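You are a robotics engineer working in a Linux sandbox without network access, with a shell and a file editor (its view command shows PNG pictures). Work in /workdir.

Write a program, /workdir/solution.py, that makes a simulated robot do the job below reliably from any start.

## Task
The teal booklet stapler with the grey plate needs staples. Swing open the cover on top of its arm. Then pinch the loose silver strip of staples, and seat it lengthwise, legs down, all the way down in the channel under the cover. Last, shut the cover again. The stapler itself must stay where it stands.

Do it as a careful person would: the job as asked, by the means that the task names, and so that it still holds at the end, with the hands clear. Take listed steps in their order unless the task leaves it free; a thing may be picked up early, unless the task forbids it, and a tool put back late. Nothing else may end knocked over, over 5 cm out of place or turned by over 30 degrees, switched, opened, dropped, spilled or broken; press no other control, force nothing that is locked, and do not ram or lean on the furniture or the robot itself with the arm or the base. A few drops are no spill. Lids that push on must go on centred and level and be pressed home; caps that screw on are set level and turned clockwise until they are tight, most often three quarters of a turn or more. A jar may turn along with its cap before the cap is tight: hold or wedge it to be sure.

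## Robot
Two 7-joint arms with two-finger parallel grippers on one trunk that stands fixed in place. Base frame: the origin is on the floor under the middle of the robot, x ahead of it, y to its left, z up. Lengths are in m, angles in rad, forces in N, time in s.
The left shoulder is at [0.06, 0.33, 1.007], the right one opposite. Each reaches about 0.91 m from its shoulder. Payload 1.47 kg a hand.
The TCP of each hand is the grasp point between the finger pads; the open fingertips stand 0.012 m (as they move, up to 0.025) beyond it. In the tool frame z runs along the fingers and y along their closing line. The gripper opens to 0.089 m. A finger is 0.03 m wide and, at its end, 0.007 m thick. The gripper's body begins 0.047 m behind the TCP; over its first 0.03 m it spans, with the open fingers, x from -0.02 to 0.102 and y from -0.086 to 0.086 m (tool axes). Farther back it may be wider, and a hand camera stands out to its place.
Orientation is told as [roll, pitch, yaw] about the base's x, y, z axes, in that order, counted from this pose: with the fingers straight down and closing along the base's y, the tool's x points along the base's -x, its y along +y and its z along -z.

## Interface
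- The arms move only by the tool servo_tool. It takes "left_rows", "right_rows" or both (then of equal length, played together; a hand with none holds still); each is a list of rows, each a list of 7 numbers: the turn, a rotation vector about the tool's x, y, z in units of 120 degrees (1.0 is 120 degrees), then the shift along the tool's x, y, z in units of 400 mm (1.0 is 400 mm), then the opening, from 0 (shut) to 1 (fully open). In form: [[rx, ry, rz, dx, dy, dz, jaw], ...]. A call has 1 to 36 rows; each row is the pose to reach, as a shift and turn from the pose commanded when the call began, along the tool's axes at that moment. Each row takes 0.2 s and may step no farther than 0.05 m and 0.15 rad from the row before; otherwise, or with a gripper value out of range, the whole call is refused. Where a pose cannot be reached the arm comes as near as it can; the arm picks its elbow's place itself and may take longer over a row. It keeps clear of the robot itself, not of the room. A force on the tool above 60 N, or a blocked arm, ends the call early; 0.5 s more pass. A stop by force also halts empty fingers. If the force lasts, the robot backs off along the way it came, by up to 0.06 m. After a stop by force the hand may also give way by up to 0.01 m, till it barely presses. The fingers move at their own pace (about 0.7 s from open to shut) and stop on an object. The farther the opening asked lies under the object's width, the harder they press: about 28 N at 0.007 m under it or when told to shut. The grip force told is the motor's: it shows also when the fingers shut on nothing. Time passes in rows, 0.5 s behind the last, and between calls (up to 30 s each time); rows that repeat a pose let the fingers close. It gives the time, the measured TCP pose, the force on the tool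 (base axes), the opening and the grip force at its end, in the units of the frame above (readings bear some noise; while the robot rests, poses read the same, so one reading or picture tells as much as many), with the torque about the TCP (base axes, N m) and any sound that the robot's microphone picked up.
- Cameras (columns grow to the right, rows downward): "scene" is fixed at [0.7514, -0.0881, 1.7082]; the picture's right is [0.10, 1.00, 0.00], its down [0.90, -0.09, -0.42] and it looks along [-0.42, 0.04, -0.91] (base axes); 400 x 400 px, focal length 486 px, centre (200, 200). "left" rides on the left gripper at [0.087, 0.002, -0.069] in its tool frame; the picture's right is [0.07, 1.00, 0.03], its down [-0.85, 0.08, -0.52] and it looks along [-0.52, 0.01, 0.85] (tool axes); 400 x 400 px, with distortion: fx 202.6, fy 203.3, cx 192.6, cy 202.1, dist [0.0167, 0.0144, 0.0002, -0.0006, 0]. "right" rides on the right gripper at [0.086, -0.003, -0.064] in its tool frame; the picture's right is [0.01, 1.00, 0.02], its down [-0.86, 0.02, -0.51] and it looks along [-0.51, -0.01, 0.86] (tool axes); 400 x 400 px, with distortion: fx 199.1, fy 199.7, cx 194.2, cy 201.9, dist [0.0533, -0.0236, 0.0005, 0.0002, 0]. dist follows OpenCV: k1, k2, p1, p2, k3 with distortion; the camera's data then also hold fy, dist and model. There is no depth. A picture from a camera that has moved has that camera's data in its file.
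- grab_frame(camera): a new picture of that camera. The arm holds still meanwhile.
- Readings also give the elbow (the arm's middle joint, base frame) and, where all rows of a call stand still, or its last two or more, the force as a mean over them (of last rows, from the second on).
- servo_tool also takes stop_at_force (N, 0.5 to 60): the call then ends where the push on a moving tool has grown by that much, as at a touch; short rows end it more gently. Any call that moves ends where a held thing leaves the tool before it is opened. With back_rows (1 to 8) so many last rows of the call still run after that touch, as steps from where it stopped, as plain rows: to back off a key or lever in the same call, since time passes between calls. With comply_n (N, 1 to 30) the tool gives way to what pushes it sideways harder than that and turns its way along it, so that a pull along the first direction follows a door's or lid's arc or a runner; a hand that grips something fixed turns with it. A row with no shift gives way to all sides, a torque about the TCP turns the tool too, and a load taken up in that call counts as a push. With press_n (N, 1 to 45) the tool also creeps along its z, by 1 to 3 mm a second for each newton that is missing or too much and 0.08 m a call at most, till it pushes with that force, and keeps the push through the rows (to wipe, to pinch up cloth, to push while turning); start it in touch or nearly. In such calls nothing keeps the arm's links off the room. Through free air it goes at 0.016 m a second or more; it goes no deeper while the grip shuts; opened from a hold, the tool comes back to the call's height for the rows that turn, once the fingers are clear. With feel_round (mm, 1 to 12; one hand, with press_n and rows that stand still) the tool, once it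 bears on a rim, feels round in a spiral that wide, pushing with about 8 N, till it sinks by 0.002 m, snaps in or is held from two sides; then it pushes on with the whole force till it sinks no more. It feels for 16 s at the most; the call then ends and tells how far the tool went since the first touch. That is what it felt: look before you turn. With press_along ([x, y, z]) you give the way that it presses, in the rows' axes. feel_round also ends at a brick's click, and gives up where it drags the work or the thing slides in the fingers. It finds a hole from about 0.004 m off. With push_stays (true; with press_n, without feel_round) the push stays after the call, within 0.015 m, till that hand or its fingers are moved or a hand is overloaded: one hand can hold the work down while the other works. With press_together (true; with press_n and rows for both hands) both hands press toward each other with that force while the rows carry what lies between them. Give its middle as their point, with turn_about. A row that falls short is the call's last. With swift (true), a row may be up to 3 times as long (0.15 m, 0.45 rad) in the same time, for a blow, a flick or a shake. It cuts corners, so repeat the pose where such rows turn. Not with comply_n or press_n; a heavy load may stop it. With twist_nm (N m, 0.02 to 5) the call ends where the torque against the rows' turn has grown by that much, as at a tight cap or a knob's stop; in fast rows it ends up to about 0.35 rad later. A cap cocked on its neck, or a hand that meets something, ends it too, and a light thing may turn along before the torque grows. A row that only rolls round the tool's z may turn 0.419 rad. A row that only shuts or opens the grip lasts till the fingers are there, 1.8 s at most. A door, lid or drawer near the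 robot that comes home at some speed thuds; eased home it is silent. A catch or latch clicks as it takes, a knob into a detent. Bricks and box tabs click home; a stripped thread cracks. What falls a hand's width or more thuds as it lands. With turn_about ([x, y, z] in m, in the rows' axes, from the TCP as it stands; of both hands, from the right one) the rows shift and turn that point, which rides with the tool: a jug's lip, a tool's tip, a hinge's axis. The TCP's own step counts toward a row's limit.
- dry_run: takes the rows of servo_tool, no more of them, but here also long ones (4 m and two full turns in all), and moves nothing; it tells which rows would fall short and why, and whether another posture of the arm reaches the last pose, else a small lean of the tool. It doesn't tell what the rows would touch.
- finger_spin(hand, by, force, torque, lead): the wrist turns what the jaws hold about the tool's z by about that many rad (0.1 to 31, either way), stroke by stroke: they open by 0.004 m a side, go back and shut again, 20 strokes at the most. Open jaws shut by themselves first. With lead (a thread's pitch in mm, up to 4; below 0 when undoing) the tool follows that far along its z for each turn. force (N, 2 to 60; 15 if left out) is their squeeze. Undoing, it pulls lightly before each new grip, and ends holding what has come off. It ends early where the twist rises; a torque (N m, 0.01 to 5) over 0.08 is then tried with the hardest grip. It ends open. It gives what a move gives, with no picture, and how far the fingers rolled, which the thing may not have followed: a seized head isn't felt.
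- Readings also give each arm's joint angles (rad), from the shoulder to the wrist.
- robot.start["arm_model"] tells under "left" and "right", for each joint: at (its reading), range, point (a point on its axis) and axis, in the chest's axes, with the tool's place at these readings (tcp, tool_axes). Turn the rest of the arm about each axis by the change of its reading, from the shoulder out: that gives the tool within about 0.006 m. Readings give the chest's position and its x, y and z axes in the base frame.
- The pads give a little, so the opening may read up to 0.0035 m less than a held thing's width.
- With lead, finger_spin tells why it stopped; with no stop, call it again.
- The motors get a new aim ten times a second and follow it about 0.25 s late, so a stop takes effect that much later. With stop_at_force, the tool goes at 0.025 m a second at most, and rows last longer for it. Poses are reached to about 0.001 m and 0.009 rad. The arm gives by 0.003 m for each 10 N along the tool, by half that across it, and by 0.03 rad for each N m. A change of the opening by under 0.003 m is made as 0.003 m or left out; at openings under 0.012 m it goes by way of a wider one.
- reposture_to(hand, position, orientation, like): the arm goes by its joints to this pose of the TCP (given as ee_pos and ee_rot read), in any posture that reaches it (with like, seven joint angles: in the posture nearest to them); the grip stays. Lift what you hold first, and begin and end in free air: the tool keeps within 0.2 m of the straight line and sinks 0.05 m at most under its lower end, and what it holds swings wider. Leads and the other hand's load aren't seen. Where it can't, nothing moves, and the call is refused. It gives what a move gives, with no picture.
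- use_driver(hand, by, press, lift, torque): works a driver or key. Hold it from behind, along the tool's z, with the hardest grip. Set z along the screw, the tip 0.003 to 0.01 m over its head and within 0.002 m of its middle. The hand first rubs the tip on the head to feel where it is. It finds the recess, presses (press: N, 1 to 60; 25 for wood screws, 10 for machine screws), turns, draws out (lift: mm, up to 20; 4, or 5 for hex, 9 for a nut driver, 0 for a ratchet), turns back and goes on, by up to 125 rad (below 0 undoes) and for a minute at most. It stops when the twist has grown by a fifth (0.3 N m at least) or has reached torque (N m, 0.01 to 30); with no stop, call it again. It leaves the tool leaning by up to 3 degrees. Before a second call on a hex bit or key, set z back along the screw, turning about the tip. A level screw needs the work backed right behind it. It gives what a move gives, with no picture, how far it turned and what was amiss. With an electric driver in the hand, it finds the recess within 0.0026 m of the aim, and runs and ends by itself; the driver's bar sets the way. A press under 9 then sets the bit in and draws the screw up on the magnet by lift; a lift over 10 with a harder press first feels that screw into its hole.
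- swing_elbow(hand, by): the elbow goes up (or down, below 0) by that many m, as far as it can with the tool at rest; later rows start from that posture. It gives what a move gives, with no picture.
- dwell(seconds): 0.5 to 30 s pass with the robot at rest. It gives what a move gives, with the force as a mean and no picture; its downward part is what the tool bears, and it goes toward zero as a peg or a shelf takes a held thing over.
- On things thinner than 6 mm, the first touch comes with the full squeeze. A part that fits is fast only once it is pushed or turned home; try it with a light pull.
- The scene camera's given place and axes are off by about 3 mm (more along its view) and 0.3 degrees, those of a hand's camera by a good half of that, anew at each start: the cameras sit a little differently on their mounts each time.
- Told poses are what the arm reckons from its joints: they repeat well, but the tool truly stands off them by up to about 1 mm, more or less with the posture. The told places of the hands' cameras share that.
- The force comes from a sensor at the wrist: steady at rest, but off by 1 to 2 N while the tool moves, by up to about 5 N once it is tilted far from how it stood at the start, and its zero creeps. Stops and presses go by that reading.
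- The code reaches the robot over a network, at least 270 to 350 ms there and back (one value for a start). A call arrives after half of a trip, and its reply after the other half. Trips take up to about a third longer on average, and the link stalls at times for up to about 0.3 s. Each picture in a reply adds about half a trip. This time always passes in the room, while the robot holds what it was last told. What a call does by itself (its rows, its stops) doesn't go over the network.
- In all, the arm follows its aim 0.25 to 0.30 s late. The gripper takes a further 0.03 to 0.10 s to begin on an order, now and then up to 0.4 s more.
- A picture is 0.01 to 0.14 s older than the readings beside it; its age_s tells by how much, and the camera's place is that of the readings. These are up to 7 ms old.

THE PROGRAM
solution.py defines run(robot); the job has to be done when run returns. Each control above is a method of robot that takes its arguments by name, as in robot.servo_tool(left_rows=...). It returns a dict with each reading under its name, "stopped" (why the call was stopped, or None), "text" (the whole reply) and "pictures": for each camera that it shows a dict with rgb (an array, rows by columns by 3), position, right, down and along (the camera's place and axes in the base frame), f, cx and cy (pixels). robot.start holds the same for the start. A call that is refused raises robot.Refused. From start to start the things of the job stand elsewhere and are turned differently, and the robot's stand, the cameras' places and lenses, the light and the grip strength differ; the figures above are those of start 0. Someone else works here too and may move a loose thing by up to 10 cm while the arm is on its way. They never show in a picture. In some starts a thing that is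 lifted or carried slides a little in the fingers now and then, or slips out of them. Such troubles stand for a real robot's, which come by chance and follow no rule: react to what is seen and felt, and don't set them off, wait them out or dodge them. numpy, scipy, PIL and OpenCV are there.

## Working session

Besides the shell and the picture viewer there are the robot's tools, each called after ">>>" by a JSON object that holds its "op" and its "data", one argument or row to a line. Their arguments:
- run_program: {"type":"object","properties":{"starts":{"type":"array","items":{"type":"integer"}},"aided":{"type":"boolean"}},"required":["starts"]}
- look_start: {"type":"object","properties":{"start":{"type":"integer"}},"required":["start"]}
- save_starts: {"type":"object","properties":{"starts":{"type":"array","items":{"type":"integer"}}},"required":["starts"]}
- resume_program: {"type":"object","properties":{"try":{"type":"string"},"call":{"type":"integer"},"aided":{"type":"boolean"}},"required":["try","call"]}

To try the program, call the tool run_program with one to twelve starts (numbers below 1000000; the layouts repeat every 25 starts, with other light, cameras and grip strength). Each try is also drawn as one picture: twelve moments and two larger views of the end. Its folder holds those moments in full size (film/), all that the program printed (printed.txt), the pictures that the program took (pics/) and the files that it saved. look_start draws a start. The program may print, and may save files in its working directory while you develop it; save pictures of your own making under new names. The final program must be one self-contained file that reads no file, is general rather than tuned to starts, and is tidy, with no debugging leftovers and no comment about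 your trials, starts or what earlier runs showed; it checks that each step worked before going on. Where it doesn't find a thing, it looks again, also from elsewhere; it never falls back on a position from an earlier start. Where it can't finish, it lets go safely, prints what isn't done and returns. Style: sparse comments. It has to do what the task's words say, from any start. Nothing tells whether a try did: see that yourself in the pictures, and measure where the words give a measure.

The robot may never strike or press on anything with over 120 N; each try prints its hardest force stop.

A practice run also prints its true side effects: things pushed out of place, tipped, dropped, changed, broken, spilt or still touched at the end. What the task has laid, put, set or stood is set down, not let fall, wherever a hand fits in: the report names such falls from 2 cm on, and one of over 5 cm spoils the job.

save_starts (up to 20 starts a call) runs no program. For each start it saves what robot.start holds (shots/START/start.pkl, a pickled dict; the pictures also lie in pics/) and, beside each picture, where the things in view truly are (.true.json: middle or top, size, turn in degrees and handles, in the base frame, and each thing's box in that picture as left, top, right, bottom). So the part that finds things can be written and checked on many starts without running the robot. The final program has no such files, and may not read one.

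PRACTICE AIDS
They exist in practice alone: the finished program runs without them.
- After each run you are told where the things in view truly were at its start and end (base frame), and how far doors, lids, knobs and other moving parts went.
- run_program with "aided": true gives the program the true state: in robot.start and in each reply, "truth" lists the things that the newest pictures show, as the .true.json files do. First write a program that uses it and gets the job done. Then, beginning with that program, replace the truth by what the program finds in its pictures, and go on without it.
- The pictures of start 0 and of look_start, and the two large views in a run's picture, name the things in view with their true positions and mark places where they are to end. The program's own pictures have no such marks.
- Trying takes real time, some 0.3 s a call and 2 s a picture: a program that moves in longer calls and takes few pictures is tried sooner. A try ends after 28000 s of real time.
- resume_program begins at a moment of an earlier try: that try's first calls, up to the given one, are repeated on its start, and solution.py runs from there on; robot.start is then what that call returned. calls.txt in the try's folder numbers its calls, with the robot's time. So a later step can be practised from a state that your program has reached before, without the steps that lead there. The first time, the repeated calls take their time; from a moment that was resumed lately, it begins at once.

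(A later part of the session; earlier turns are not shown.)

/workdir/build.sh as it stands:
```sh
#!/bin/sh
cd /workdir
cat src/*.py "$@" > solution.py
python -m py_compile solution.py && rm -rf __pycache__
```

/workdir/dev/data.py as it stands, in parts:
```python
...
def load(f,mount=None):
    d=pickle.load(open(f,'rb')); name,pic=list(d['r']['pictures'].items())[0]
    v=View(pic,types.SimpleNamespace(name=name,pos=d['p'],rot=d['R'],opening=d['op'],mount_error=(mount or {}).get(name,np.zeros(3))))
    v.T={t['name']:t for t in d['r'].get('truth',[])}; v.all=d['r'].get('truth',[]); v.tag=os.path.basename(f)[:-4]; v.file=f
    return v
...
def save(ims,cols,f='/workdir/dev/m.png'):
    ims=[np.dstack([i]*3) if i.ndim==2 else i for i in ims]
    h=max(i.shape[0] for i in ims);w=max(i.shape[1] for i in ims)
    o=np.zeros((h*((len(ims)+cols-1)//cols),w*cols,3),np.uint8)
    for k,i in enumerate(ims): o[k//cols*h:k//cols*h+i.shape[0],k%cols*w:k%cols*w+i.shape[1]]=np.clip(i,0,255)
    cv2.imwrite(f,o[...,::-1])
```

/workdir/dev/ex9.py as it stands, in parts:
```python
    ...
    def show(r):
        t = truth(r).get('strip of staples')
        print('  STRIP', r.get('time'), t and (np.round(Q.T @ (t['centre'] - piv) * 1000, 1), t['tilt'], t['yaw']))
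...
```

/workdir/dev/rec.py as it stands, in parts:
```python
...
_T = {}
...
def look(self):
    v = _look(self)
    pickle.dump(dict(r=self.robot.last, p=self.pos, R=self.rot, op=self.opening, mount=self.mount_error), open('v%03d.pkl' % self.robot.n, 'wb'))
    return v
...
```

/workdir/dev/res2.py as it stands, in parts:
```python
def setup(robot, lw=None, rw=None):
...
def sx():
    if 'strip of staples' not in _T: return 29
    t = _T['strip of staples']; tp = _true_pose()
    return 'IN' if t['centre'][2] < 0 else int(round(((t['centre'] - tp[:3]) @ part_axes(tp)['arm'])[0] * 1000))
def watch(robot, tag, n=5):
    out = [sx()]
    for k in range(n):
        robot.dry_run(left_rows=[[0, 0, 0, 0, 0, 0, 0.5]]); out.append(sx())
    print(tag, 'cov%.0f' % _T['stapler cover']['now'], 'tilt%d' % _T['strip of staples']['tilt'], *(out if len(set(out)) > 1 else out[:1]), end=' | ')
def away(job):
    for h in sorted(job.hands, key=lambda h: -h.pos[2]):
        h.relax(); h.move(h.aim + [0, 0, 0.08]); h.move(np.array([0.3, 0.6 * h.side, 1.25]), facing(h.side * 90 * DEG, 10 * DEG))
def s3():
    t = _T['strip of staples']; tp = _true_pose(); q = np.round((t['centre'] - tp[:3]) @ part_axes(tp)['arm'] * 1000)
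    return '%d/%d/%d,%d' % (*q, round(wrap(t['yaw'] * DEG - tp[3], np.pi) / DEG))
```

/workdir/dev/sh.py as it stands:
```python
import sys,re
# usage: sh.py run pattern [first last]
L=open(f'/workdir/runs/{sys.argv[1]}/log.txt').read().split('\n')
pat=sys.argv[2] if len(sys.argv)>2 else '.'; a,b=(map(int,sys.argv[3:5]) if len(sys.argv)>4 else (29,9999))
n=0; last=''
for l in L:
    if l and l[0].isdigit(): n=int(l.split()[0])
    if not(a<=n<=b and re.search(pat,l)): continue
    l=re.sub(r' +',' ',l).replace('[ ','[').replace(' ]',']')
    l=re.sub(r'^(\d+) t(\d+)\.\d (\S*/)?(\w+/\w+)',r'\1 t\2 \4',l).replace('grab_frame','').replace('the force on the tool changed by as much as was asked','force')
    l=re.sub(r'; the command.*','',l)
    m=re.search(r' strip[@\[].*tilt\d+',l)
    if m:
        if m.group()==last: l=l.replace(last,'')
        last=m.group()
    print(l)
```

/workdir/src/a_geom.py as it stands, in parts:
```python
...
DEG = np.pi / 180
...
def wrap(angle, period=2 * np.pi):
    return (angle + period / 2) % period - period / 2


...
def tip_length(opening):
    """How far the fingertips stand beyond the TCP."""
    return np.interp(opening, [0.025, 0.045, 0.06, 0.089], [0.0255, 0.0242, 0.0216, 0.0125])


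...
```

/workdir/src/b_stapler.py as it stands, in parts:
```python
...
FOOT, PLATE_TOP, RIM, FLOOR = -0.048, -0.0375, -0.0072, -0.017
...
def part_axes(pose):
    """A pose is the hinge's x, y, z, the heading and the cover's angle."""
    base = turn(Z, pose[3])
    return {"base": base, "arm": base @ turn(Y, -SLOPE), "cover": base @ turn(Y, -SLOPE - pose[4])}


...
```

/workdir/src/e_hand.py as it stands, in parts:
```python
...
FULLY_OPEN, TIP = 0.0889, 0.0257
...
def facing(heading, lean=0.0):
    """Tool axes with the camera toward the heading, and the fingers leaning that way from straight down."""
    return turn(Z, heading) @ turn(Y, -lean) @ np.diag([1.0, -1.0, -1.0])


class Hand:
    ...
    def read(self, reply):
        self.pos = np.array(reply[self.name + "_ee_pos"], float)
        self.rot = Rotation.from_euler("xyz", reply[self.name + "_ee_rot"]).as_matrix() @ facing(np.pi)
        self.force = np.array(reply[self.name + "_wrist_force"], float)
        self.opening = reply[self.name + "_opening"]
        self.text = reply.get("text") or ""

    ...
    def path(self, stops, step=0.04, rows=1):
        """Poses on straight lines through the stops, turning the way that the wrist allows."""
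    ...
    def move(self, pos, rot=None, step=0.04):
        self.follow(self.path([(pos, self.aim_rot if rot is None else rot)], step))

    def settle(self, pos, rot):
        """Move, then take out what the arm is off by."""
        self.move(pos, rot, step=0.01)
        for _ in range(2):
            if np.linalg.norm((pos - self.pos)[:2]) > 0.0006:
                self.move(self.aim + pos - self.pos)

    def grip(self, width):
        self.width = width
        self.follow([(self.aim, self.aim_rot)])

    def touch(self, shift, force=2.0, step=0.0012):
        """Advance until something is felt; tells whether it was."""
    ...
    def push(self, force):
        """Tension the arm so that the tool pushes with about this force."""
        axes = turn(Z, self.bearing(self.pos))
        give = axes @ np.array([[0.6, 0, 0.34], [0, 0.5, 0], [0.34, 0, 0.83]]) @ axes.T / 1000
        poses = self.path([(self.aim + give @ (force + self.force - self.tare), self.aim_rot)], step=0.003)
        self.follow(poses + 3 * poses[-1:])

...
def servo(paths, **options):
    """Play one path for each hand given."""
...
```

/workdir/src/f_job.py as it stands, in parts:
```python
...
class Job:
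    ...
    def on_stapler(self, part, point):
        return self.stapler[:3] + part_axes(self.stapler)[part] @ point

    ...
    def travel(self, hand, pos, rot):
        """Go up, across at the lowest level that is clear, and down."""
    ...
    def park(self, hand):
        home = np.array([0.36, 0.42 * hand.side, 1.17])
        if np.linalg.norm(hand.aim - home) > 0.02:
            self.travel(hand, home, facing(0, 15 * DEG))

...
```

```bash
cd /workdir; cat >> dev/res2.py <<'E'
def play(H, steps, **opt):
    rows = H.rows([s[:2] for s in steps])
    for r, s in zip(rows, steps): r[6] = s[2] / FULLY_OPEN
    reply = H.robot.servo_tool(**{H.name + '_rows': rows}, **opt); H.read(reply); H.aim, H.aim_rot, H.width = steps[-1]
    if reply['stopped']: print('STOP', reply['stopped']); H.aim, H.aim_rot = H.pos, H.rot
E
cat > dev/x10.py <<'E'
def run(robot):
    robot, job = setup(robot); H = job.low
    ex, ey, n = part_axes(job.stapler)['arm'].T
    H.move(H.aim + 0.002 * n); H.move(H.aim + 0.012 * ex); H.move(H.aim - 0.0015 * n); print(s3()); H.tare = H.force
    a0 = H.aim; R = H.aim_rot
    P = lambda x, z, w: (a0 + x * ex / 1000 + z * n / 1000, R, w / 1000)
    play(H, [P(-1, 0, 18), P(-25, 1, 0), P(-42, -8, 0)])
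    watch(robot, 'pinned %.4f %s f%.0f' % (H.opening, s3(), H.force @ n), 3)
    if sx() > 35:
        H.push(-3 * n)
        d = min(110 - sx(), 50) / 1000
        H.move(H.aim + d * ex, step=0.003); watch(robot, 'dragged %s f%s' % (s3(), H.force), 2)
        for k in range(9):
            H.move(H.aim + 0.001 * n, step=0.0003); watch(robot, 'f%.1f' % ((H.force - H.tare) @ n), 3)
            if sx() < 35: break
    print(s3()); away(job); print(s3())
E
./build.sh dev/rec.py dev/res2.py dev/x10.py
```

```text
(no output)
```

>>> {"op": "resume_program", "data": {
  "try": "070_start5",
  "call": 77,
  "aided": true
}}

```text
start 5: the program ran to its end; ended at 204 s after 53 calls; force stops 0; side effects: none; picture: runs/076_start5/film.png
truly, at the start (base frame, m): stapler cover middle [0.627, -0.083, 0.858], turned to -0.0 degrees (shut 0.0, open 100.0); strip of staples middle [0.606, 0.124, 0.797], turned -11.0 degrees; stapler magazine top [0.637, -0.084, 0.841], turned 84.0 degrees; bottle of craft paint middle [0.576, -0.266, 0.844], turned -79.0 degrees; stapler arm middle [0.637, -0.084, 0.841], turned to -0.0 degrees (shut 0.0, open 11.0)
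truly, at the end (base frame, m): stapler cover middle [0.539, -0.076, 0.917], turned to 95.7 degrees (shut 0.0, open 100.0); strip of staples middle [0.649, -0.087, 0.844], turned -8.0 degrees; stapler magazine top [0.648, -0.087, 0.841], turned 84.0 degrees
truly, parts that move: stapler cover turns from 0 (shut) to 100 (open) degrees: -0 at the start, -0 to 95.7 on the way, 95.7 at the end; stapler arm turns from 0 (shut) to 11 (open) degrees: -0 at the start, -0 to -0 on the way, -0 at the end
114/0/-6,0
pinned 0.0000 71/1/-15,-2 f3 cov96 tilt11 71 | dragged 86/0/-15,-2 f[-1.   0.   1.1] cov96 tilt11 86 | f0.2 cov96 tilt11 86 | f0.2 cov96 tilt11 86 | f0.3 cov96 tilt11 86 | f-0.0 cov96 tilt11 86 | f0.1 cov96 tilt11 86 | f0.2 cov96 tilt11 86 | f0.2 cov96 tilt11 86 | f0.2 cov96 tilt11 86 | f0.3 cov96 tilt11 86 | 86/0/-15,-2
86/0/-15,-2
```

>>> {"op": "resume_program", "data": {
  "try": "070_start12",
  "call": 71,
  "aided": true
}}

```text
start 12: the program ran to its end; ended at 174 s after 25 calls; force stops 0; side effects: none; picture: runs/077_start12/film.png
truly, at the start (base frame, m): stapler cover middle [0.519, -0.014, 0.88], turned to 11.3 degrees (shut 0.0, open 100.0); strip of staples middle [0.728, -0.127, 0.804], turned -99.0 degrees; stapler magazine top [0.533, -0.019, 0.848], turned 69.0 degrees; stapler arm middle [0.533, -0.019, 0.848], turned to -0.0 degrees (shut 0.0, open 11.0)
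truly, at the end (base frame, m): stapler cover middle [0.427, 0.021, 0.923], turned to 98.2 degrees (shut 0.0, open 100.0); strip of staples middle [0.482, 0.003, 0.841], turned 159.0 degrees; stapler magazine top [0.533, -0.019, 0.848], turned 69.0 degrees
truly, parts that move: stapler cover turns from 0 (shut) to 100 (open) degrees: 11.3 at the start, 11 to 98.2 on the way, 98.2 at the end; stapler arm turns from 0 (shut) to 11 (open) degrees: -0 at the start, -0 to -0 on the way, -0 at the end; embosser lever turns from 0 (shut) to 20 (open) degrees: -0 at the start, -0 to -0 on the way, -0 at the end; tag punch lever turns from 0 (shut) to 22 (open) degrees: -0 at the start, -0 to -0 on the way, -0 at the end
114/0/-5,0
pinned 0.0000 56/0/-14,-5 f5 cov98 tilt11 56 | dragged 94/1/-14,-3 f[-0.4  0.4  1.1] cov98 tilt11 94 | f0.4 cov98 tilt11 93 94 94 94 | f0.1 cov98 tilt11 29 | 29/2/-14,0
29/2/-14,0
```

```bash
cd /workdir; cat > dev/x10.py <<'E'
def run(robot):
    robot, job = setup(robot); H = job.low
    ex, ey, n = part_axes(job.stapler)['arm'].T
    H.move(H.aim + 0.002 * n); H.move(H.aim + 0.012 * ex); H.move(H.aim - 0.0015 * n); print(s3()); H.tare = H.force
    a0 = H.aim; R = H.aim_rot
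    P = lambda x, z, w: (a0 + x * ex / 1000 + z * n / 1000, R, w / 1000)
    play(H, [P(-1, 0, 18), P(-25, 1, 0), P(-42, -8, 0)])
    watch(robot, 'pinned %.4f %s f%.0f' % (H.opening, s3(), H.force @ n), 3)
    if sx() > 35:
        H.push(-3 * n)
        H.move(H.aim + 0.02 * ex, step=0.003); watch(robot, 'dragged %s f%s' % (s3(), H.force), 2)
        H.move(H.aim + 0.02 * ex + 0.006 * n, step=0.002); watch(robot, 'lifted %s f%s' % (s3(), H.force), 6)
    print(s3()); away(job); print(s3())
E
./build.sh dev/rec.py dev/res2.py dev/x10.py
```

```text
(no output)
```

>>> {"op": "resume_program", "data": {
  "try": "070_start12",
  "call": 71,
  "aided": true
}}

```text
start 12: the program ran to its end; ended at 162 s after 13 calls; force stops 0; side effects: none; picture: runs/078_start12/film.png
truly, at the start (base frame, m): stapler cover middle [0.519, -0.014, 0.88], turned to 11.3 degrees (shut 0.0, open 100.0); strip of staples middle [0.728, -0.127, 0.804], turned -99.0 degrees; stapler magazine top [0.533, -0.019, 0.848], turned 69.0 degrees; stapler arm middle [0.533, -0.019, 0.848], turned to -0.0 degrees (shut 0.0, open 11.0)
truly, at the end (base frame, m): stapler cover middle [0.427, 0.021, 0.923], turned to 98.1 degrees (shut 0.0, open 100.0); strip of staples middle [0.48, -0.001, 0.841], turned 159.0 degrees; stapler magazine top [0.533, -0.019, 0.848], turned 69.0 degrees
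truly, parts that move: stapler cover turns from 0 (shut) to 100 (open) degrees: 11.3 at the start, 11.3 to 98.1 on the way, 98.1 at the end; stapler arm turns from 0 (shut) to 11 (open) degrees: -0 at the start, -0 to -0 on the way, -0 at the end; tag punch lever turns from 0 (shut) to 22 (open) degrees: -0 at the start, -0 to -0 on the way, -0 at the end
115/-1/-5,0
pinned 0.0000 34/-1/-15,0 f4 cov98 tilt11 34 | 34/-1/-15,0
29/-2/-14,0
```

>>> {"op": "resume_program", "data": {
  "try": "070_start17",
  "call": 85,
  "aided": true
}}

```text
start 17: the program ran to its end; ended at 215 s after 24 calls; force stops 0; side effects: none; picture: runs/079_start17/film.png
truly, at the start (base frame, m): stapler cover middle [0.572, -0.078, 0.856], turned to -0.0 degrees (shut 0.0, open 100.0); strip of staples middle [0.774, -0.047, 0.795], turned 103.0 degrees; stapler magazine top [0.582, -0.079, 0.84], turned 89.0 degrees; cream cleanser flip lid middle [0.556, 0.211, 1.003], turned to -0.0 degrees (shut 0.0, open 150.0); cream cleanser middle [0.556, 0.211, 0.895], turned -93.0 degrees; stapler arm middle [0.582, -0.079, 0.839], turned to -0.0 degrees (shut 0.0, open 11.0)
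truly, at the end (base frame, m): stapler cover middle [0.47, -0.077, 0.914], turned to 98.0 degrees (shut 0.0, open 100.0); strip of staples middle [0.528, -0.078, 0.832], turned 179.0 degrees; stapler magazine top [0.583, -0.079, 0.84], turned 89.0 degrees
truly, parts that move: stapler cover turns from 0 (shut) to 100 (open) degrees: -0 at the start, -0 to 98 on the way, 98 at the end; cream cleanser flip lid turns from 0 (shut) to 150 (open) degrees: -0 at the start, -0 to -0 on the way, -0 at the end; stapler arm turns from 0 (shut) to 11 (open) degrees: -0 at the start, -0 to -0 on the way, -0 at the end; postal scale tare button slides from 0 (shut) to 2 (open) mm: -0 at the start, -0 to -0 on the way, -0 at the end; tag punch lever turns from 0 (shut) to 22 (open) degrees: -0 at the start, -0 to -0 on the way, -0 at the end; embosser lever turns from 0 (shut) to 20 (open) degrees: -0 at the start, -0 to -0 on the way, -0 at the end
115/1/-5,1
pinned 0.0000 53/0/-13,0 f4 cov98 tilt11 53 54 54 54 | dragged 54/1/-14,0 f[-2.2  0.   3.8] cov98 tilt11 54 | lifted 30/0/-14,0 f[-0.2  0.3 -0.2] cov98 tilt11 30 | 30/0/-14,0
30/0/-14,0
```

>>> {"op": "resume_program", "data": {
  "try": "057_start3",
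  "call": 74,
  "aided": true
}}

```text
start 3: the program ran to its end; ended at 171 s after 24 calls; force stops 0; side effects: none; picture: runs/080_start3/film.png
truly, at the start (base frame, m): stapler cover middle [0.502, 0.011, 0.869], turned to -0.0 degrees (shut 0.0, open 100.0); strip of staples middle [0.465, 0.22, 0.808], turned 164.0 degrees; stapler magazine top [0.511, 0.012, 0.852], turned 93.0 degrees; stapler arm middle [0.511, 0.012, 0.851], turned to -0.0 degrees (shut 0.0, open 11.0); tumbler middle [0.555, -0.251, 0.851], turned 178.0 degrees
truly, at the end (base frame, m): stapler cover middle [0.401, 0.006, 0.927], turned to 96.9 degrees (shut 0.0, open 100.0); strip of staples middle [0.457, 0.007, 0.844], turned -177.0 degrees; stapler magazine top [0.513, 0.012, 0.852], turned 93.0 degrees
truly, parts that move: stapler cover turns from 0 (shut) to 100 (open) degrees: -0 at the start, -0 to 96.9 on the way, 96.9 at the end; stapler arm turns from 0 (shut) to 11 (open) degrees: -0 at the start, -0 to -0 on the way, -0 at the end
113/-1/-6,0
pinned 0.0000 52/-2/-14,0 f4 cov97 tilt11 52 | dragged 53/-2/-12,0 f[-1.5 -0.5  3.4] cov97 tilt5 53 | lifted 29/-2/-15,0 f[0.1 0.  0.2] cov97 tilt11 29 | 29/-2/-15,0
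29/-2/-15,0
```

>>> {"op": "resume_program", "data": {
  "try": "057_start2",
  "call": 71,
  "aided": true
}}

```text
start 2: the program ran to its end; ended at 145 s after 14 calls; force stops 0; side effects: none; picture: runs/081_start2/film.png
truly, at the start (base frame, m): stapler cover middle [0.574, -0.035, 0.883], turned to 17.4 degrees (shut 0.0, open 100.0); strip of staples middle [0.562, 0.23, 0.8], turned -40.0 degrees; stapler magazine top [0.592, -0.032, 0.844], turned 98.0 degrees; stapler arm middle [0.592, -0.032, 0.843], turned to -0.0 degrees (shut 0.0, open 11.0); bottle of craft paint middle [0.64, -0.235, 0.847], turned -174.0 degrees
truly, at the end (base frame, m): stapler cover middle [0.472, -0.063, 0.917], turned to 100.0 degrees (shut 0.0, open 100.0); strip of staples middle [0.532, -0.054, 0.836], turned 10.0 degrees; stapler magazine top [0.586, -0.044, 0.844], turned 100.0 degrees
truly, parts that move: stapler cover turns from 0 (shut) to 100 (open) degrees: 17.4 at the start, 17.1 to 100 on the way, 100 at the end; stapler arm turns from 0 (shut) to 11 (open) degrees: -0 at the start, -0 to -0 on the way, -0 at the end; postal scale tare button slides from 0 (shut) to 2 (open) mm: -0 at the start, -0 to -0 on the way, -0 at the end; tag punch lever turns from 0 (shut) to 22 (open) degrees: -0 at the start, -0 to -0 on the way, -0 at the end; embosser lever turns from 0 (shut) to 20 (open) degrees: -0 at the start, -0 to -0 on the way, -0 at the end
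114/-1/-5,0
pinned 0.0000 29/-1/-14,0 f9 cov100 tilt11 29 | 29/-1/-14,0
29/-1/-14,0
```

```bash
cd /workdir; for s in 070_start5 070_start12 070_start17 057_start3 057_start2 070_start7; do echo == $s; python dev/sh.py $s 'open_cover|let_go' 29 70| grep -E '^[0-9]' | tail -1 | cut -c1-150; done; python dev/sh.py 070_start7 . 50 60; python dev/sh.py 070_start17 'lift_strip|near' 50 80 | cut -c1-170; grep -o '## .*' runs/070_start7/log.txt | tail -3; tail -3 runs/070_start7/calls.txt | cut -c1-600
```

```text
== 070_start5
56 t110 open_cover/let_go  cov95
== 070_start12
51 t99 open_cover/let_go  cov98
== 070_start17
52 t100 open_cover/let_go  cov98
== 057_start3
51 t90 open_cover/leave_cover  cov97
== 057_start2
52 t91 open_cover/leave_cover  cov100
== 070_start7
52 t100 open_cover/let_go  cov97
50 t98 let_go/relax l7 p[669.6 -54.4 828.1] f[-0.8 1.3 2.1] op0.0000 cov97 strip[805 -81 793] yaw126 tilt0
51 t100 open_cover/let_go l8 p[586.3 -0.5 1087.] f[-0.2 0.4 -0.7] op0.0000 cov97
52 t100 open_cover/let_go  cov97
 fit [502.2 -118.4 838.5 2.9 96.6] d [-1.2 1.4 0.5 -0.2 -0.4] ag 0.72 err [-0.8 0.6 0.5 -0. -0.4]
53 t106 park/travel l20 p[357.8 418.5 1168.6] f[0.3 -0.1 0.] op0.0000 cov97
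54 t110 hover/travel r26 p[525.7 -267.5 1169.8] f[-0.4 -0.3 0.2] op0.0704 cov97 ## right hand out of reach, approached as far as the arm can: row 9 (row 9: joint 6 at its end (1 is at the shoul
55 t112 park/travel r10 p[428.6 -357.3 1169.6] f[-0.4 -0.1 0.4] op0.0704 cov97 ## right hand out of reach, approached as far as the arm can: row 6 (row 6: joint 5 at its end (1 is at the shoul
 near r0.03 0.77 [774. -48. 790.7] 104
 near r0.02 0.81 [773. -47. 790.7] 104
58 t122 lift_strip/settle r1 p[766.1 -49.2 828.4] f[0. -0.4 -0.3] op0.0716 cov98 strip[774 -47 795] yaw103 tilt0
59 t126 lift_strip/touch r17 p[765.3 -48.5 815.6] f[-0.1 -0.2 0.2] op0.0716 cov98 ## stopped in row 14 (right hand): force
60 t127 seat_strip/lift_strip r1 p[765.3 -48.5 817.1] f[0. -0.5 0.1] op0.0716 cov98
61 t129 lift_strip/grip r1 p[765.4 -48.3 818.1] f[0.2 -0.4 2.3] op0.0520 cov98 strip[774 -46 795] yaw103 tilt0
62 t130 seat_strip/lift_strip r3 p[765.3 -48.5 836.7] f[0. -0.3 -0.4] op0.0520 cov98 strip[773 -46 814] yaw103 tilt0
63 t133 bring_nearer/travel r8 p[658.2 81.4 849.6] f[-0.1 0. 0.] op0.0520 cov98 strip[666 84 827] yaw103 tilt0
64 t140 bring_nearer/touch r36 p[658.3 80.7 818.1] f[-0.2 0. 0.7] op0.0520 cov98 strip[666 83 795] yaw103 tilt0 ## stopped in row 29 (right hand): force
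65 t141 bring_nearer/grip r1 p[658.3 80.7 818.] f[-0.2 -0.3 0.] op0.0672 cov98
66 t143 seat_strip/bring_nearer r1 p[657.8 81. 847.1] f[-0.3 -0.1 -0.3] op0.0672 cov98
 near r0.03 0.87 [666.9 84.2 790.7] 104
 near r0.02 0.81 [666.9 84.2 790.7] 104
72 t165 lift_strip/settle l1 p[668.5 84.8 825.4] f[-0.2 -0.1 0.6] op0.0320 cov98
73 t166 lift_strip/settle l1 p[666.7 84.7 825.5] f[-0.2 0.1 0.3] op0.0320 cov98
74 t168 lift_strip/touch l17 p[666.9 84.5 817.1] f[0.1 -0.2 0.7] op0.0320 cov98 ## stopped in row 9 (left hand): force
75 t169 seat_strip/lift_strip l1 p[667.3 84.5 819.2] f[0. 0.1 0.2] op0.0320 cov98
76 t171 lift_strip/grip l1 p[667.2 84.5 819.1] f[-0.3 0.2 0.] op0.0128 cov98 strip[667 83 795] yaw104 tilt0
77 t173 seat_strip/lift_strip l3 p[667.2 84.6 839.] f[-0.1 0.1 0.1] op0.0128 cov98 strip[668 84 815] yaw104 tilt0
## stopped in row 9 (left hand): the force on the tool changed by as much as was asked; the commanded pose now li
## right hand out of reach, approached as far as the arm can: row 9 (row 9: joint 6 at its end (1 is at the shoul
## right hand out of reach, approached as far as the arm can: row 6 (row 6: joint 5 at its end (1 is at the shoul
53 106.5 s servo_tool
54 110.3 s servo_tool
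55 112.4 s servo_tool
```

```bash
cd /workdir; python -c "
import pickle,numpy as np
s=pickle.load(open('shots/3/start.pkl','rb'))
print([k for k in s]); m=s['arm_model']; print(m.keys())
for k,v in m['left'].items(): print(k,v)
"; cat dev/plan.py | head -60
```

```text
['stopped', 'text', 'time', 'left_ee_pos', 'left_ee_rot', 'left_wrist_force', 'left_ft_torque', 'left_opening', 'left_gripper_force', 'left_joint angles', 'left_elbow', 'right_ee_pos', 'right_ee_rot', 'right_wrist_force', 'right_ft_torque', 'right_opening', 'right_gripper_force', 'right_joint angles', 'right_elbow', 'chest position', 'chest axes', 'pictures', 'arm_model']
dict_keys(['left', 'right'])
at [1.01229, -0.39078, -0.35081, 1.61914, -0.13771, 1.8888, -2.50036]
range [[-3.05433, 3.05433], [-2.02458, 2.05949], [-3.05433, 3.05433], [-0.05236, 3.15905], [-3.05433, 3.05433], [-1.65806, 3.10669], [-3.05433, 3.05433]]
point [[0.06, 0.33, 0.0], [0.06, 0.33, 0.0], [0.0009, 0.4246, 0.2709], [0.0403, 0.3955, 0.2897], [0.2879, 0.2235, 0.4697], [0.2879, 0.2235, 0.4697], [0.3487, 0.1779, 0.3726]]
axis [[0.0, 0.0, -1.0], [0.8481, 0.5299, 0.0], [0.2018, -0.323, -0.9246], [0.6281, 0.767, -0.1309], [-0.7604, 0.5693, -0.3125], [0.5995, 0.8004, -0.0005], [0.0005, 0.0003, 1.0]]
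slides [False, False, False, False, False, False, False]
tcp [0.3487, 0.1778, 0.2228]
tool_axes [[-1.0, 0.0016, 0.0005], [0.0016, 1.0, -0.0003], [-0.0005, -0.0003, -1.0]]
import numpy as np, itertools
from scipy.spatial.transform import Rotation as Rot
from lay import lay
D=np.radians; UP=np.array([0,0,1.]); Y=np.array([0,1.,0]); RB=np.diag([1.,-1,-1])
def rot(a,t): return Rot.from_rotvec(np.asarray(a,float)/np.linalg.norm(a)*t).as_matrix()
def ori(psi,tau): return rot(UP,psi)@rot(Y,-tau)@RB
def margin(sh,p,R):
    d=p-0.247*R[:,2]-sh; a=d@R[:,2]
    return 0.649-np.hypot(a,np.linalg.norm(d-a*R[:,2])-0.076)
SH={1:np.array([.06,.33,1.007]),-1:np.array([.06,-.33,1.007])}
for s,T in sorted(lay.items()):
    c=T['stapler cover'];piv=np.array(c['pivot']);h=np.array(c['handles'][0]);yaw=np.arctan2(*(h-piv)[1::-1]);S=rot(UP,yaw);Q=S@rot(Y,-D(11))
    o=[]
    for sd in (1,-1):
        R=ori(yaw,D(11)); o.append(margin(SH[sd],piv+Q@[.113,0,.0]-.0257*R[:,2],R))
    for sd in (1,-1):
        R=ori(yaw,D(35)); o.append(margin(SH[sd],piv+Q@[.135,0,.0]-.018*R[:,2],R))
    need=[]
    for sd in (1,-1):
        p=piv+S@[.17,sd*.045,-.037]; az=np.arctan2(*(p-SH[sd])[1::-1])
        need.append(next((t for t in range(0,60,2) if margin(SH[sd],p-.0257*ori(az,D(t))[:,2],ori(az,D(t)))>.012),99))
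    st=np.array(T['strip of staples']['centre'])
    print(s,piv[:2],int(np.degrees(yaw)),'chan,cover',np.round(o,3),'hold lean',need,'strip',[round(margin(SH[sd],st+.025*UP,RB),3) for sd in (1,-1)])
```

```bash
cd /workdir; cat > dev/x11.py <<'E'
LEAN = 45 * DEG
def corner(rot, width): return rot @ [-0.015, 0, tip_length(width)]
def run(robot):
    robot, job = setup(robot); H = job.left
    t = _T['strip of staples']; foot = np.array(t['centre']) - 0.003 * Z
    if foot[1] < -0.1: H = job.right; job.park(job.left)
    heading = wrap(t['yaw'] * DEG + np.pi / 2 + 0.4 * H.side, np.pi) - 0.4 * H.side
    rot = facing(heading, LEAN); H.width = 0.062
    job.travel(H, foot + 0.02 * Z - corner(rot, 0.052), rot); H.look()
    H.settle(foot + 0.009 * Z - corner(rot, 0.052), rot); H.look()
    H.touch(-0.02 * Z, step=0.001); print('table', round(1000 * (H.pos + corner(rot, 0.062) - foot)[2], 1))
    H.move(H.aim + 0.0025 * Z); H.grip(0.047); print('corner', np.round(1000 * (H.pos + corner(rot, 0.052) - foot), 1), H.opening, H.force); H.look()
    H.move(H.aim + 0.03 * Z, step=0.01); H.look()
    A = part_axes(job.stapler)['arm']; ex, ey, n = A.T
    rot = A @ facing(-H.side * np.pi / 2, LEAN)
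    P = lambda x, z: (job.on_stapler('arm', (x, 0, FLOOR + z)) - corner(rot, 0.052), rot)
    job.travel(H, *P(0.09, 0.05)); H.look()
    H.settle(*P(0.09, 0.016)); H.look(); print(s3())
    H.touch(-0.025 * n, step=0.001); print('down', s3(), H.force); H.look()
    H.grip(0.061); watch(robot, 'open ' + s3(), 3); H.look()
    H.move(H.aim + 0.001 * n); H.move(H.aim + 0.007 * ex, step=0.0005); watch(robot, 'pushed ' + s3(), 3)
    H.move(H.aim - 0.004 * ex, step=0.001); watch(robot, 'back ' + s3(), 3); H.look()
E
./build.sh dev/rec.py dev/res2.py dev/x11.py
```

```text
(no output)
```

>>> {"op": "resume_program", "data": {
  "try": "070_start12",
  "call": 51,
  "aided": true
}}

```text
start 12: the program ran to its end; ended at 152 s after 37 calls; force stops 0; side effects: the hand isn't clear of staples a1; staples a1 does not stay where it was left; picture: runs/082_start12/film.png
truly, at the start (base frame, m): stapler cover middle [0.519, -0.014, 0.88], turned to 11.3 degrees (shut 0.0, open 100.0); strip of staples middle [0.728, -0.127, 0.804], turned -99.0 degrees; stapler magazine top [0.533, -0.019, 0.848], turned 69.0 degrees; stapler arm middle [0.533, -0.019, 0.848], turned to -0.0 degrees (shut 0.0, open 11.0)
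truly, at the end (base frame, m): stapler cover middle [0.427, 0.021, 0.923], turned to 98.1 degrees (shut 0.0, open 100.0); strip of staples middle [0.535, -0.021, 0.852], turned -20.0 degrees; stapler magazine top [0.533, -0.019, 0.848], turned 69.0 degrees; stapler arm middle [0.533, -0.019, 0.848], turned to -0.0 degrees (shut 0.0, open 11.0); booklet stapler middle [0.562, -0.03, 0.832], turned 69.0 degrees; bottle of paw wash middle [0.827, -0.085, 0.88], turned 10.0 degrees; pencil middle [0.807, 0.136, 0.804], turned -1.0 degrees; pencil middle [0.846, 0.092, 0.804], turned -4.0 degrees; pencil middle [0.882, 0.054, 0.804], turned -8.0 degrees; tag punch middle [0.793, -0.26, 0.826], turned -86.0 degrees; tag punch lever middle [0.83, -0.258, 0.862], turned to -0.0 degrees (shut 0.0, open 22.0); treat pouch middle [0.823, 0.224, 0.806]
truly, parts that move: stapler cover turns from 0 (shut) to 100 (open) degrees: 11.3 at the start, 11 to 98.1 on the way, 98.1 at the end; stapler arm turns from 0 (shut) to 11 (open) degrees: -0 at the start, -0 to -0 on the way, -0 at the end; embosser lever turns from 0 (shut) to 20 (open) degrees: -0 at the start, -0 to -0 on the way, -0 at the end; tag punch lever turns from 0 (shut) to 22 (open) degrees: -0 at the start, -0 to -0 on the way, -0 at the end
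table 0.5
corner [-0.   0.1  2.1] 0.0519 [ 0.9 -0.3  2. ]
90/0/-1,0
down 90/-2/-15,0 [0.7 0.2 0. ]
open 86/-1/-15,0 cov98 tilt11 86 | pushed 92/-1/-14,1 cov98 tilt11 92 | back 88/-1/-14,1 cov98 tilt11 88 |
```

>>> {"op": "resume_program", "data": {
  "try": "057_start3",
  "call": 51,
  "aided": true
}}

```text
start 3: the program ran to its end; ended at 137 s after 36 calls; force stops 0; side effects: staples a1 is still touched; picture: runs/083_start3/film.png
truly, at the start (base frame, m): stapler cover middle [0.502, 0.011, 0.869], turned to -0.0 degrees (shut 0.0, open 100.0); strip of staples middle [0.465, 0.22, 0.808], turned 164.0 degrees; stapler magazine top [0.511, 0.012, 0.852], turned 93.0 degrees; stapler arm middle [0.511, 0.012, 0.851], turned to -0.0 degrees (shut 0.0, open 11.0); tumbler middle [0.555, -0.251, 0.851], turned 178.0 degrees
truly, at the end (base frame, m): stapler cover middle [0.401, 0.006, 0.927], turned to 96.8 degrees (shut 0.0, open 100.0); strip of staples middle [0.515, 0.012, 0.856], turned -178.0 degrees; stapler magazine top [0.513, 0.012, 0.852], turned 93.0 degrees; stapler arm middle [0.513, 0.012, 0.851], turned to -0.0 degrees (shut 0.0, open 11.0); booklet stapler middle [0.544, 0.014, 0.836], turned 93.0 degrees; tumbler middle [0.555, -0.251, 0.851], turned 178.0 degrees; tag punch middle [0.763, -0.137, 0.83], turned -75.0 degrees; pencil middle [0.806, 0.156, 0.808], turned -15.0 degrees; pencil middle [0.833, 0.119, 0.808], turned -15.0 degrees; pencil middle [0.786, 0.223, 0.808], turned -3.0 degrees; treat pouch middle [0.716, 0.348, 0.809]; seal embosser middle [0.791, -0.284, 0.83], turned -55.0 degrees
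truly, parts that move: stapler cover turns from 0 (shut) to 100 (open) degrees: -0 at the start, -0 to 96.8 on the way, 96.8 at the end; stapler arm turns from 0 (shut) to 11 (open) degrees: -0 at the start, -0 to -0 on the way, -0 at the end; embosser lever turns from 0 (shut) to 20 (open) degrees: -0 at the start, -0 to -0 on the way, -0 at the end; tag punch lever turns from 0 (shut) to 22 (open) degrees: -0 at the start, -0 to -0 on the way, -0 at the end; postal scale tare button slides from 0 (shut) to 2 (open) mm: -0 at the start, -0 to -0 on the way, -0 at the end
table 0.1
corner [0.3 0.2 1.1] 0.052 [0.  0.1 0.1]
89/1/0,1
down 89/0/-14,0 [ 0.1 -1.   0.6]
open 85/0/-14,0 cov97 tilt11 85 | pushed 91/0/-15,-1 cov97 tilt11 91 | back 88/0/-14,-1 cov97 tilt11 88 |
```

>>> {"op": "resume_program", "data": {
  "try": "070_start5",
  "call": 56,
  "aided": true
}}

```text
start 5: the program ran to its end; ended at 159 s after 37 calls; force stops 0; side effects: the hand isn't clear of staples a1; picture: runs/084_start5/film.png
truly, at the start (base frame, m): stapler cover middle [0.627, -0.083, 0.858], turned to -0.0 degrees (shut 0.0, open 100.0); strip of staples middle [0.606, 0.124, 0.797], turned -11.0 degrees; stapler magazine top [0.637, -0.084, 0.841], turned 84.0 degrees; bottle of craft paint middle [0.576, -0.266, 0.844], turned -79.0 degrees; stapler arm middle [0.637, -0.084, 0.841], turned to -0.0 degrees (shut 0.0, open 11.0)
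truly, at the end (base frame, m): stapler cover middle [0.528, -0.074, 0.917], turned to 95.0 degrees (shut 0.0, open 100.0); strip of staples middle [0.643, -0.087, 0.846], turned -7.0 degrees; stapler magazine top [0.637, -0.086, 0.841], turned 84.0 degrees; stapler arm middle [0.637, -0.086, 0.841], turned to -0.0 degrees (shut 0.0, open 11.0); booklet stapler middle [0.668, -0.089, 0.825], turned 84.0 degrees; bottle of craft paint middle [0.576, -0.266, 0.844], turned -79.0 degrees; tag punch middle [0.858, -0.248, 0.819], turned -36.0 degrees; pencil middle [0.93, 0.049, 0.797], turned 0.0 degrees; pencil middle [0.92, 0.086, 0.797], turned -7.0 degrees; treat pouch middle [0.838, 0.183, 0.799]; small parcel middle [0.827, 0.302, 0.829], turned 3.0 degrees; embosser lever middle [0.858, -0.499, 0.89], turned to -0.0 degrees (shut 0.0, open 20.0)
truly, parts that move: stapler cover turns from 0 (shut) to 100 (open) degrees: -0 at the start, -0 to 95 on the way, 95 at the end; stapler arm turns from 0 (shut) to 11 (open) degrees: -0 at the start, -0 to -0 on the way, -0 at the end; tag punch lever turns from 0 (shut) to 22 (open) degrees: -0 at the start, -0 to -0 on the way, -0 at the end; embosser lever turns from 0 (shut) to 20 (open) degrees: -0 at the start, -0 to -0 on the way, -0 at the end
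table 0.1
corner [-0.2 -0.4  1.4] 0.0518 [-0.8  0.9 -0.8]
90/0/-1,0
down 90/-1/-14,0 [-1.   1.  -0.3]
open 90/-1/-14,0 cov95 tilt11 90 | pushed 92/-1/-14,-1 cov95 tilt11 92 | back 92/-1/-14,-1 cov95 tilt11 92 |
```

```bash
cd /workdir; cat > dev/show.py <<'E'
from data import *
# usage: show.py cols crop scale files...
cols=int(sys.argv[1]); c=eval(sys.argv[2]); k=float(sys.argv[3]); ims=[]
for f in sys.argv[4:]:
    v=load(f); im=v.rgb[c[1]:c[3],c[0]:c[2]] if c else v.rgb
    im=cv2.resize(im,None,fx=k,fy=k,interpolation=cv2.INTER_CUBIC); cv2.putText(im,f.split('/')[-2].split('_')[1][5:]+':'+v.tag[1:],(3,12),0,0.45,(255,0,0),1); ims.append(im)
save(ims,cols)
E
ls runs/082_start12/*.pkl runs/083_start3/*.pkl | tr '\n' ' '; cd dev; python show.py 4 "(60,70,340,330)" 1.3 $(ls ../runs/082_start12/v*.pkl | sed -n '3p;4p;7p;10p') $(ls ../runs/083_start3/v*.pkl | sed -n '3p;4p;7p;10p')
```

```text
runs/082_start12/v001.pkl runs/082_start12/v005.pkl runs/082_start12/v008.pkl runs/082_start12/v012.pkl runs/082_start12/v014.pkl runs/082_start12/v016.pkl runs/082_start12/v020.pkl runs/082_start12/v022.pkl runs/082_start12/v027.pkl runs/082_start12/v037.pkl runs/083_start3/v001.pkl runs/083_start3/v004.pkl runs/083_start3/v007.pkl runs/083_start3/v011.pkl runs/083_start3/v013.pkl runs/083_start3/v015.pkl runs/083_start3/v019.pkl runs/083_start3/v021.pkl runs/083_start3/v026.pkl runs/083_start3/v036.pkl 
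```

View /workdir/dev/m.png

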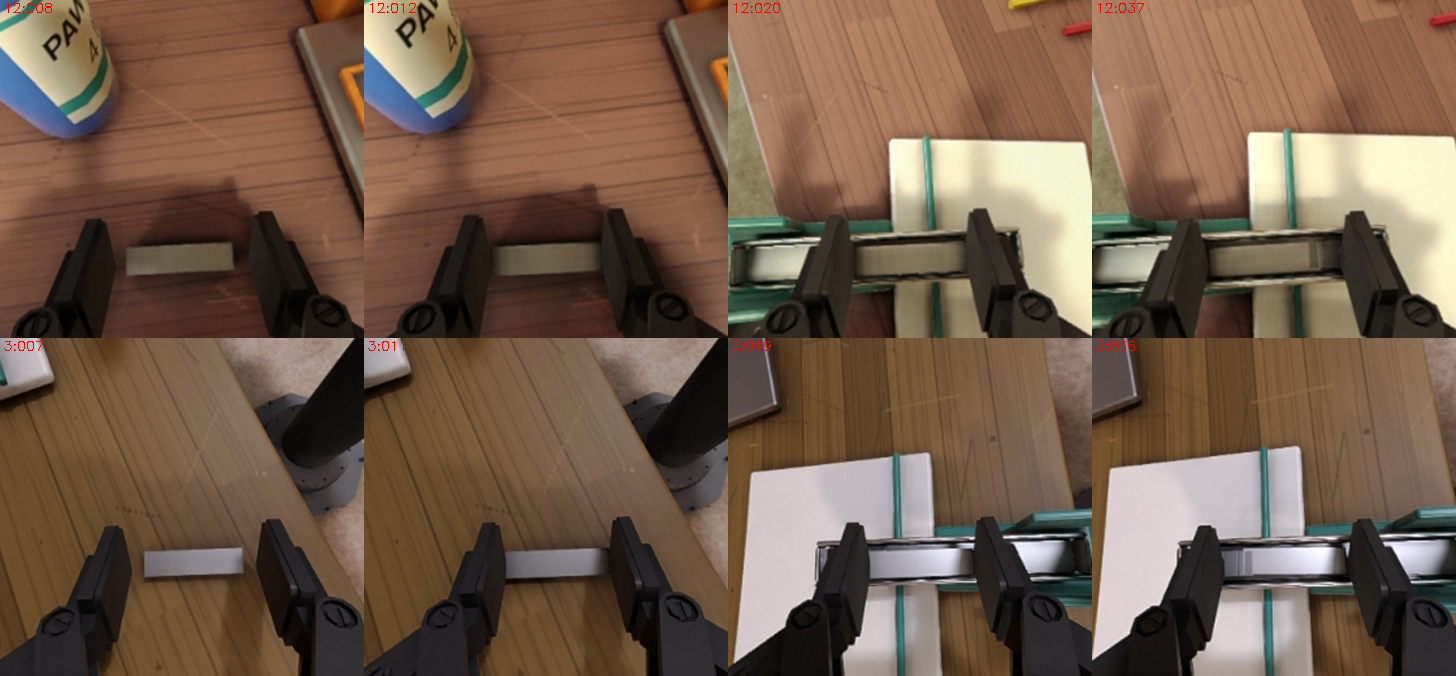

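```bash
cd /workdir; python dev/sh.py 070_start12 . 90 106 | cut -c1-150; cat > dev/x12.py <<'E'
def run(robot):
    robot, job = setup(robot, 0, 0); H = job.right
    ex, ey, n = part_axes(job.stapler)['arm'].T
    a0 = H.aim; print('gap', np.round(1000 * (H.pos - a0), 1), H.force, _T['stapler arm']['now'])
    servo({H: [(H.aim + 0.06 * n, H.aim_rot)]}, swift=True); print(H.force, 'arm', _T['stapler arm']['now'], 'cov', _T['stapler cover']['now'], s3(), [l for l in H.text.split('\n') if 'sound' in l])
    watch(robot, '', 2)
E
./build.sh dev/rec.py dev/res2.py dev/x12.py
```

```text
90 t193 shut_cover/push r5 p[557.8 -27.3 913.1] f[0.2 -0.2 9.4] op0.0000 cov2 strip@[30 0 -14] yaw155 tilt11
91 t195 shut_cover/push r4 p[557.8 -27.3 913.] f[-0.4 0.6 11.2] op0.0000 cov2
92 t196 shut_cover/push r4 p[557.8 -27.4 912.8] f[-1.9 0. 14.4] op0.0000 cov2
93 t198 shut_cover/push r4 p[558. -27.6 911.6] f[-1.6 0.7 16.] op0.0000 cov2 arm1 strip@[30 0 -15] yaw155 tilt10
94 t200 shut_cover/push r5 p[558.8 -28.1 909.9] f[-0.3 2.1 18.2] op0.0000 cov2 arm1
95 t202 shut_cover/push r5 p[559.2 -28.3 908.6] f[-0.7 1.7 20.] op0.0000 cov2 arm2 strip@[29 1 -15] yaw155 tilt9
96 t204 shut_cover/push r5 p[560.1 -28.6 906.] f[-0.6 1.7 23.3] op0.0000 cov2 arm3 strip@[28 1 -16] yaw155 tilt8
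97 t206 shut_cover/push r5 p[561. -28.8 903.8] f[-1.3 2. 25.5] op0.0000 cov2 arm4 strip@[28 1 -17] yaw155 tilt7
98 t207 shut_cover/push r5 p[561.4 -29.4 901.5] f[-1.8 2.6 28.4] op0.0000 cov2 arm6 strip@[28 1 -17] yaw155 tilt5
99 t209 shut_cover/push r5 p[562.3 -29.6 898.7] f[-2.8 2.5 31.2] op0.0000 cov2 arm7 strip@[28 1 -18] yaw155 tilt4
100 t211 shut_cover/push r5 p[562.9 -29.9 896.6] f[-2.4 3.1 33.8] op0.0000 cov2 arm8 strip@[27 1 -17] yaw155 tilt3
101 t213 shut_cover/push r5 p[563.5 -30.2 893.8] f[-4.1 2.4 36.8] op0.0000 cov2 arm9 strip@[27 1 -18] yaw155 tilt2
102 t215 shut_cover/push r5 p[564.1 -30.4 891.2] f[-3.6 3.2 39.8] op0.0000 cov2 arm11 strip@[27 1 -19] yaw155 tilt0 ## heard: thud
103 t219.2 shut_cover r15 p[557.3 -26.2 920.3] f[0.1 0.1 -0.3] op0.0000 cov3 strip@[30 0 -14] yaw155 tilt11
104 t220 shut_cover/let_go r3 p[530.3 -17.1 961.1] f[0. -0.4 0.] op0.0000 cov3
105 t220 shut_cover/let_go  cov3
106 t224 shut_cover/let_go r6 p[367.2 10.8 1120.6] f[0.1 0.1 -0.1] op0.0000 cov3
```

>>> {"op": "resume_program", "data": {
  "try": "070_start12",
  "call": 102,
  "aided": true
}}

```text
start 12: the program ran to its end; ended at 219 s after 5 calls; force stops 0; side effects: stapler is still touched; picture: runs/085_start12/film.png
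truly, at the start (base frame, m): stapler cover middle [0.519, -0.014, 0.88], turned to 11.3 degrees (shut 0.0, open 100.0); strip of staples middle [0.728, -0.127, 0.804], turned -99.0 degrees; stapler magazine top [0.533, -0.019, 0.848], turned 69.0 degrees; stapler arm middle [0.533, -0.019, 0.848], turned to -0.0 degrees (shut 0.0, open 11.0)
truly, at the end (base frame, m): stapler cover middle [0.523, -0.015, 0.869], turned to 2.6 degrees (shut 0.0, open 100.0); stapler magazine top [0.533, -0.019, 0.848], turned 69.0 degrees; booklet stapler middle [0.562, -0.03, 0.832], turned 69.0 degrees; stapler arm middle [0.533, -0.019, 0.848], turned to -0.0 degrees (shut 0.0, open 11.0); bottle of paw wash middle [0.827, -0.085, 0.88], turned 10.0 degrees; pencil middle [0.807, 0.136, 0.804], turned -1.0 degrees; pencil middle [0.846, 0.092, 0.804], turned -4.0 degrees; pencil middle [0.882, 0.054, 0.804], turned -8.0 degrees; treat pouch middle [0.823, 0.224, 0.806]; tag punch middle [0.793, -0.26, 0.826], turned -86.0 degrees; tag punch lever middle [0.83, -0.258, 0.862], turned to -0.0 degrees (shut 0.0, open 22.0); small parcel middle [0.846, 0.34, 0.835], turned -2.0 degrees
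truly, parts that move: stapler cover turns from 0 (shut) to 100 (open) degrees: 11.3 at the start, 1.6 to 98.1 on the way, 2.6 at the end; stapler arm turns from 0 (shut) to 11 (open) degrees: -0 at the start, -0 to 10.6 on the way, -0 at the end; embosser lever turns from 0 (shut) to 20 (open) degrees: -0 at the start, -0 to -0 on the way, -0 at the end; tag punch lever turns from 0 (shut) to 22 (open) degrees: -0 at the start, -0 to -0 on the way, -0 at the end
gap [0. 0. 0.] [-3.6  3.2 39.8] 10.6
[ 0.1 -0.3 -0.4] arm -0.0 cov 2.6 30/0/-14,-4 []
 cov3 tilt11 30 |
```

```bash
cd /workdir; python dev/sh.py 070_start12 . 130 135 | cut -c1-150; python - <<'E'
import pickle,glob,numpy as np
for d in sorted(glob.glob('runs/070_*')):
    out=[]
    for h in ('left','right'):
        Q=np.degrees([pickle.load(open(f,'rb'))['r'][h+'_joint angles'] for f in sorted(glob.glob(d+'/v*.pkl'))])
        out.append('%s q5 %4.0f..%4.0f q6 %4.0f..%4.0f q7 %4.0f..%4.0f'%(h[0],*np.c_[Q.min(0),Q.max(0)][4:].ravel()))
    print(d[9:].ljust(8),*out)
for f in sorted(glob.glob('runs/070_start7/v*.pkl'))[-5:]:
    print(f[-7:],np.round(np.degrees(pickle.load(open(f,'rb'))['r']['right_joint angles'])))
E
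cat > dev/x13.py <<'E'
def run(robot):
    job = Job(robot); H = job.left
    for p, h, l in (((0.55, 0.1, 0.85), -90, 45), ((0.55, 0.1, 0.85), 170, 45), ((0.95, -0.3, 0.85), 0, 10)):
        r = robot.dry_run(left_rows=H.rows(H.path([(np.array(p), facing(h * DEG, l * DEG))])))
        print({k: v for k, v in r.items() if k not in ('pictures',)})
E
./build.sh dev/x13.py
```

```text
130 t282 shut_cover/push r5 p[564.6 -31.4 898.6] f[-2.8 2.5 31.] op0.0000 cov2 arm7 strip@[27 1 -17] yaw155 tilt4
131 t283 shut_cover/push r5 p[565.1 -31.8 895.6] f[-3. 2.5 34.4] op0.0000 cov2 arm8 strip@[27 1 -18] yaw155 tilt2
132 t285 shut_cover/push r5 p[565.9 -32.2 892.9] f[-4.1 3.2 37.2] op0.0000 cov2 arm10 strip@[27 1 -19] yaw155 tilt1
133 t287 shut_cover/push r5 p[566.4 -32.1 888.8] f[-3.9 4. 37.8] op0.0000 cov-0 arm10 ## heard: thud, click
134 t292.3 shut_cover r15 p[559.4 -27.9 919.5] f[-0.1 -0.4 -0.3] op0.0000 cov-0 strip@[29 1 -14] yaw155 tilt11
135 t293 shut_cover/let_go r3 p[532.7 -18.5 960.2] f[0.2 -0.1 0.3] op0.0000 cov-0Traceback (most recent call last):
  File "<stdin>", line 5, in <module>
KeyError: 'left_joint angles'
```

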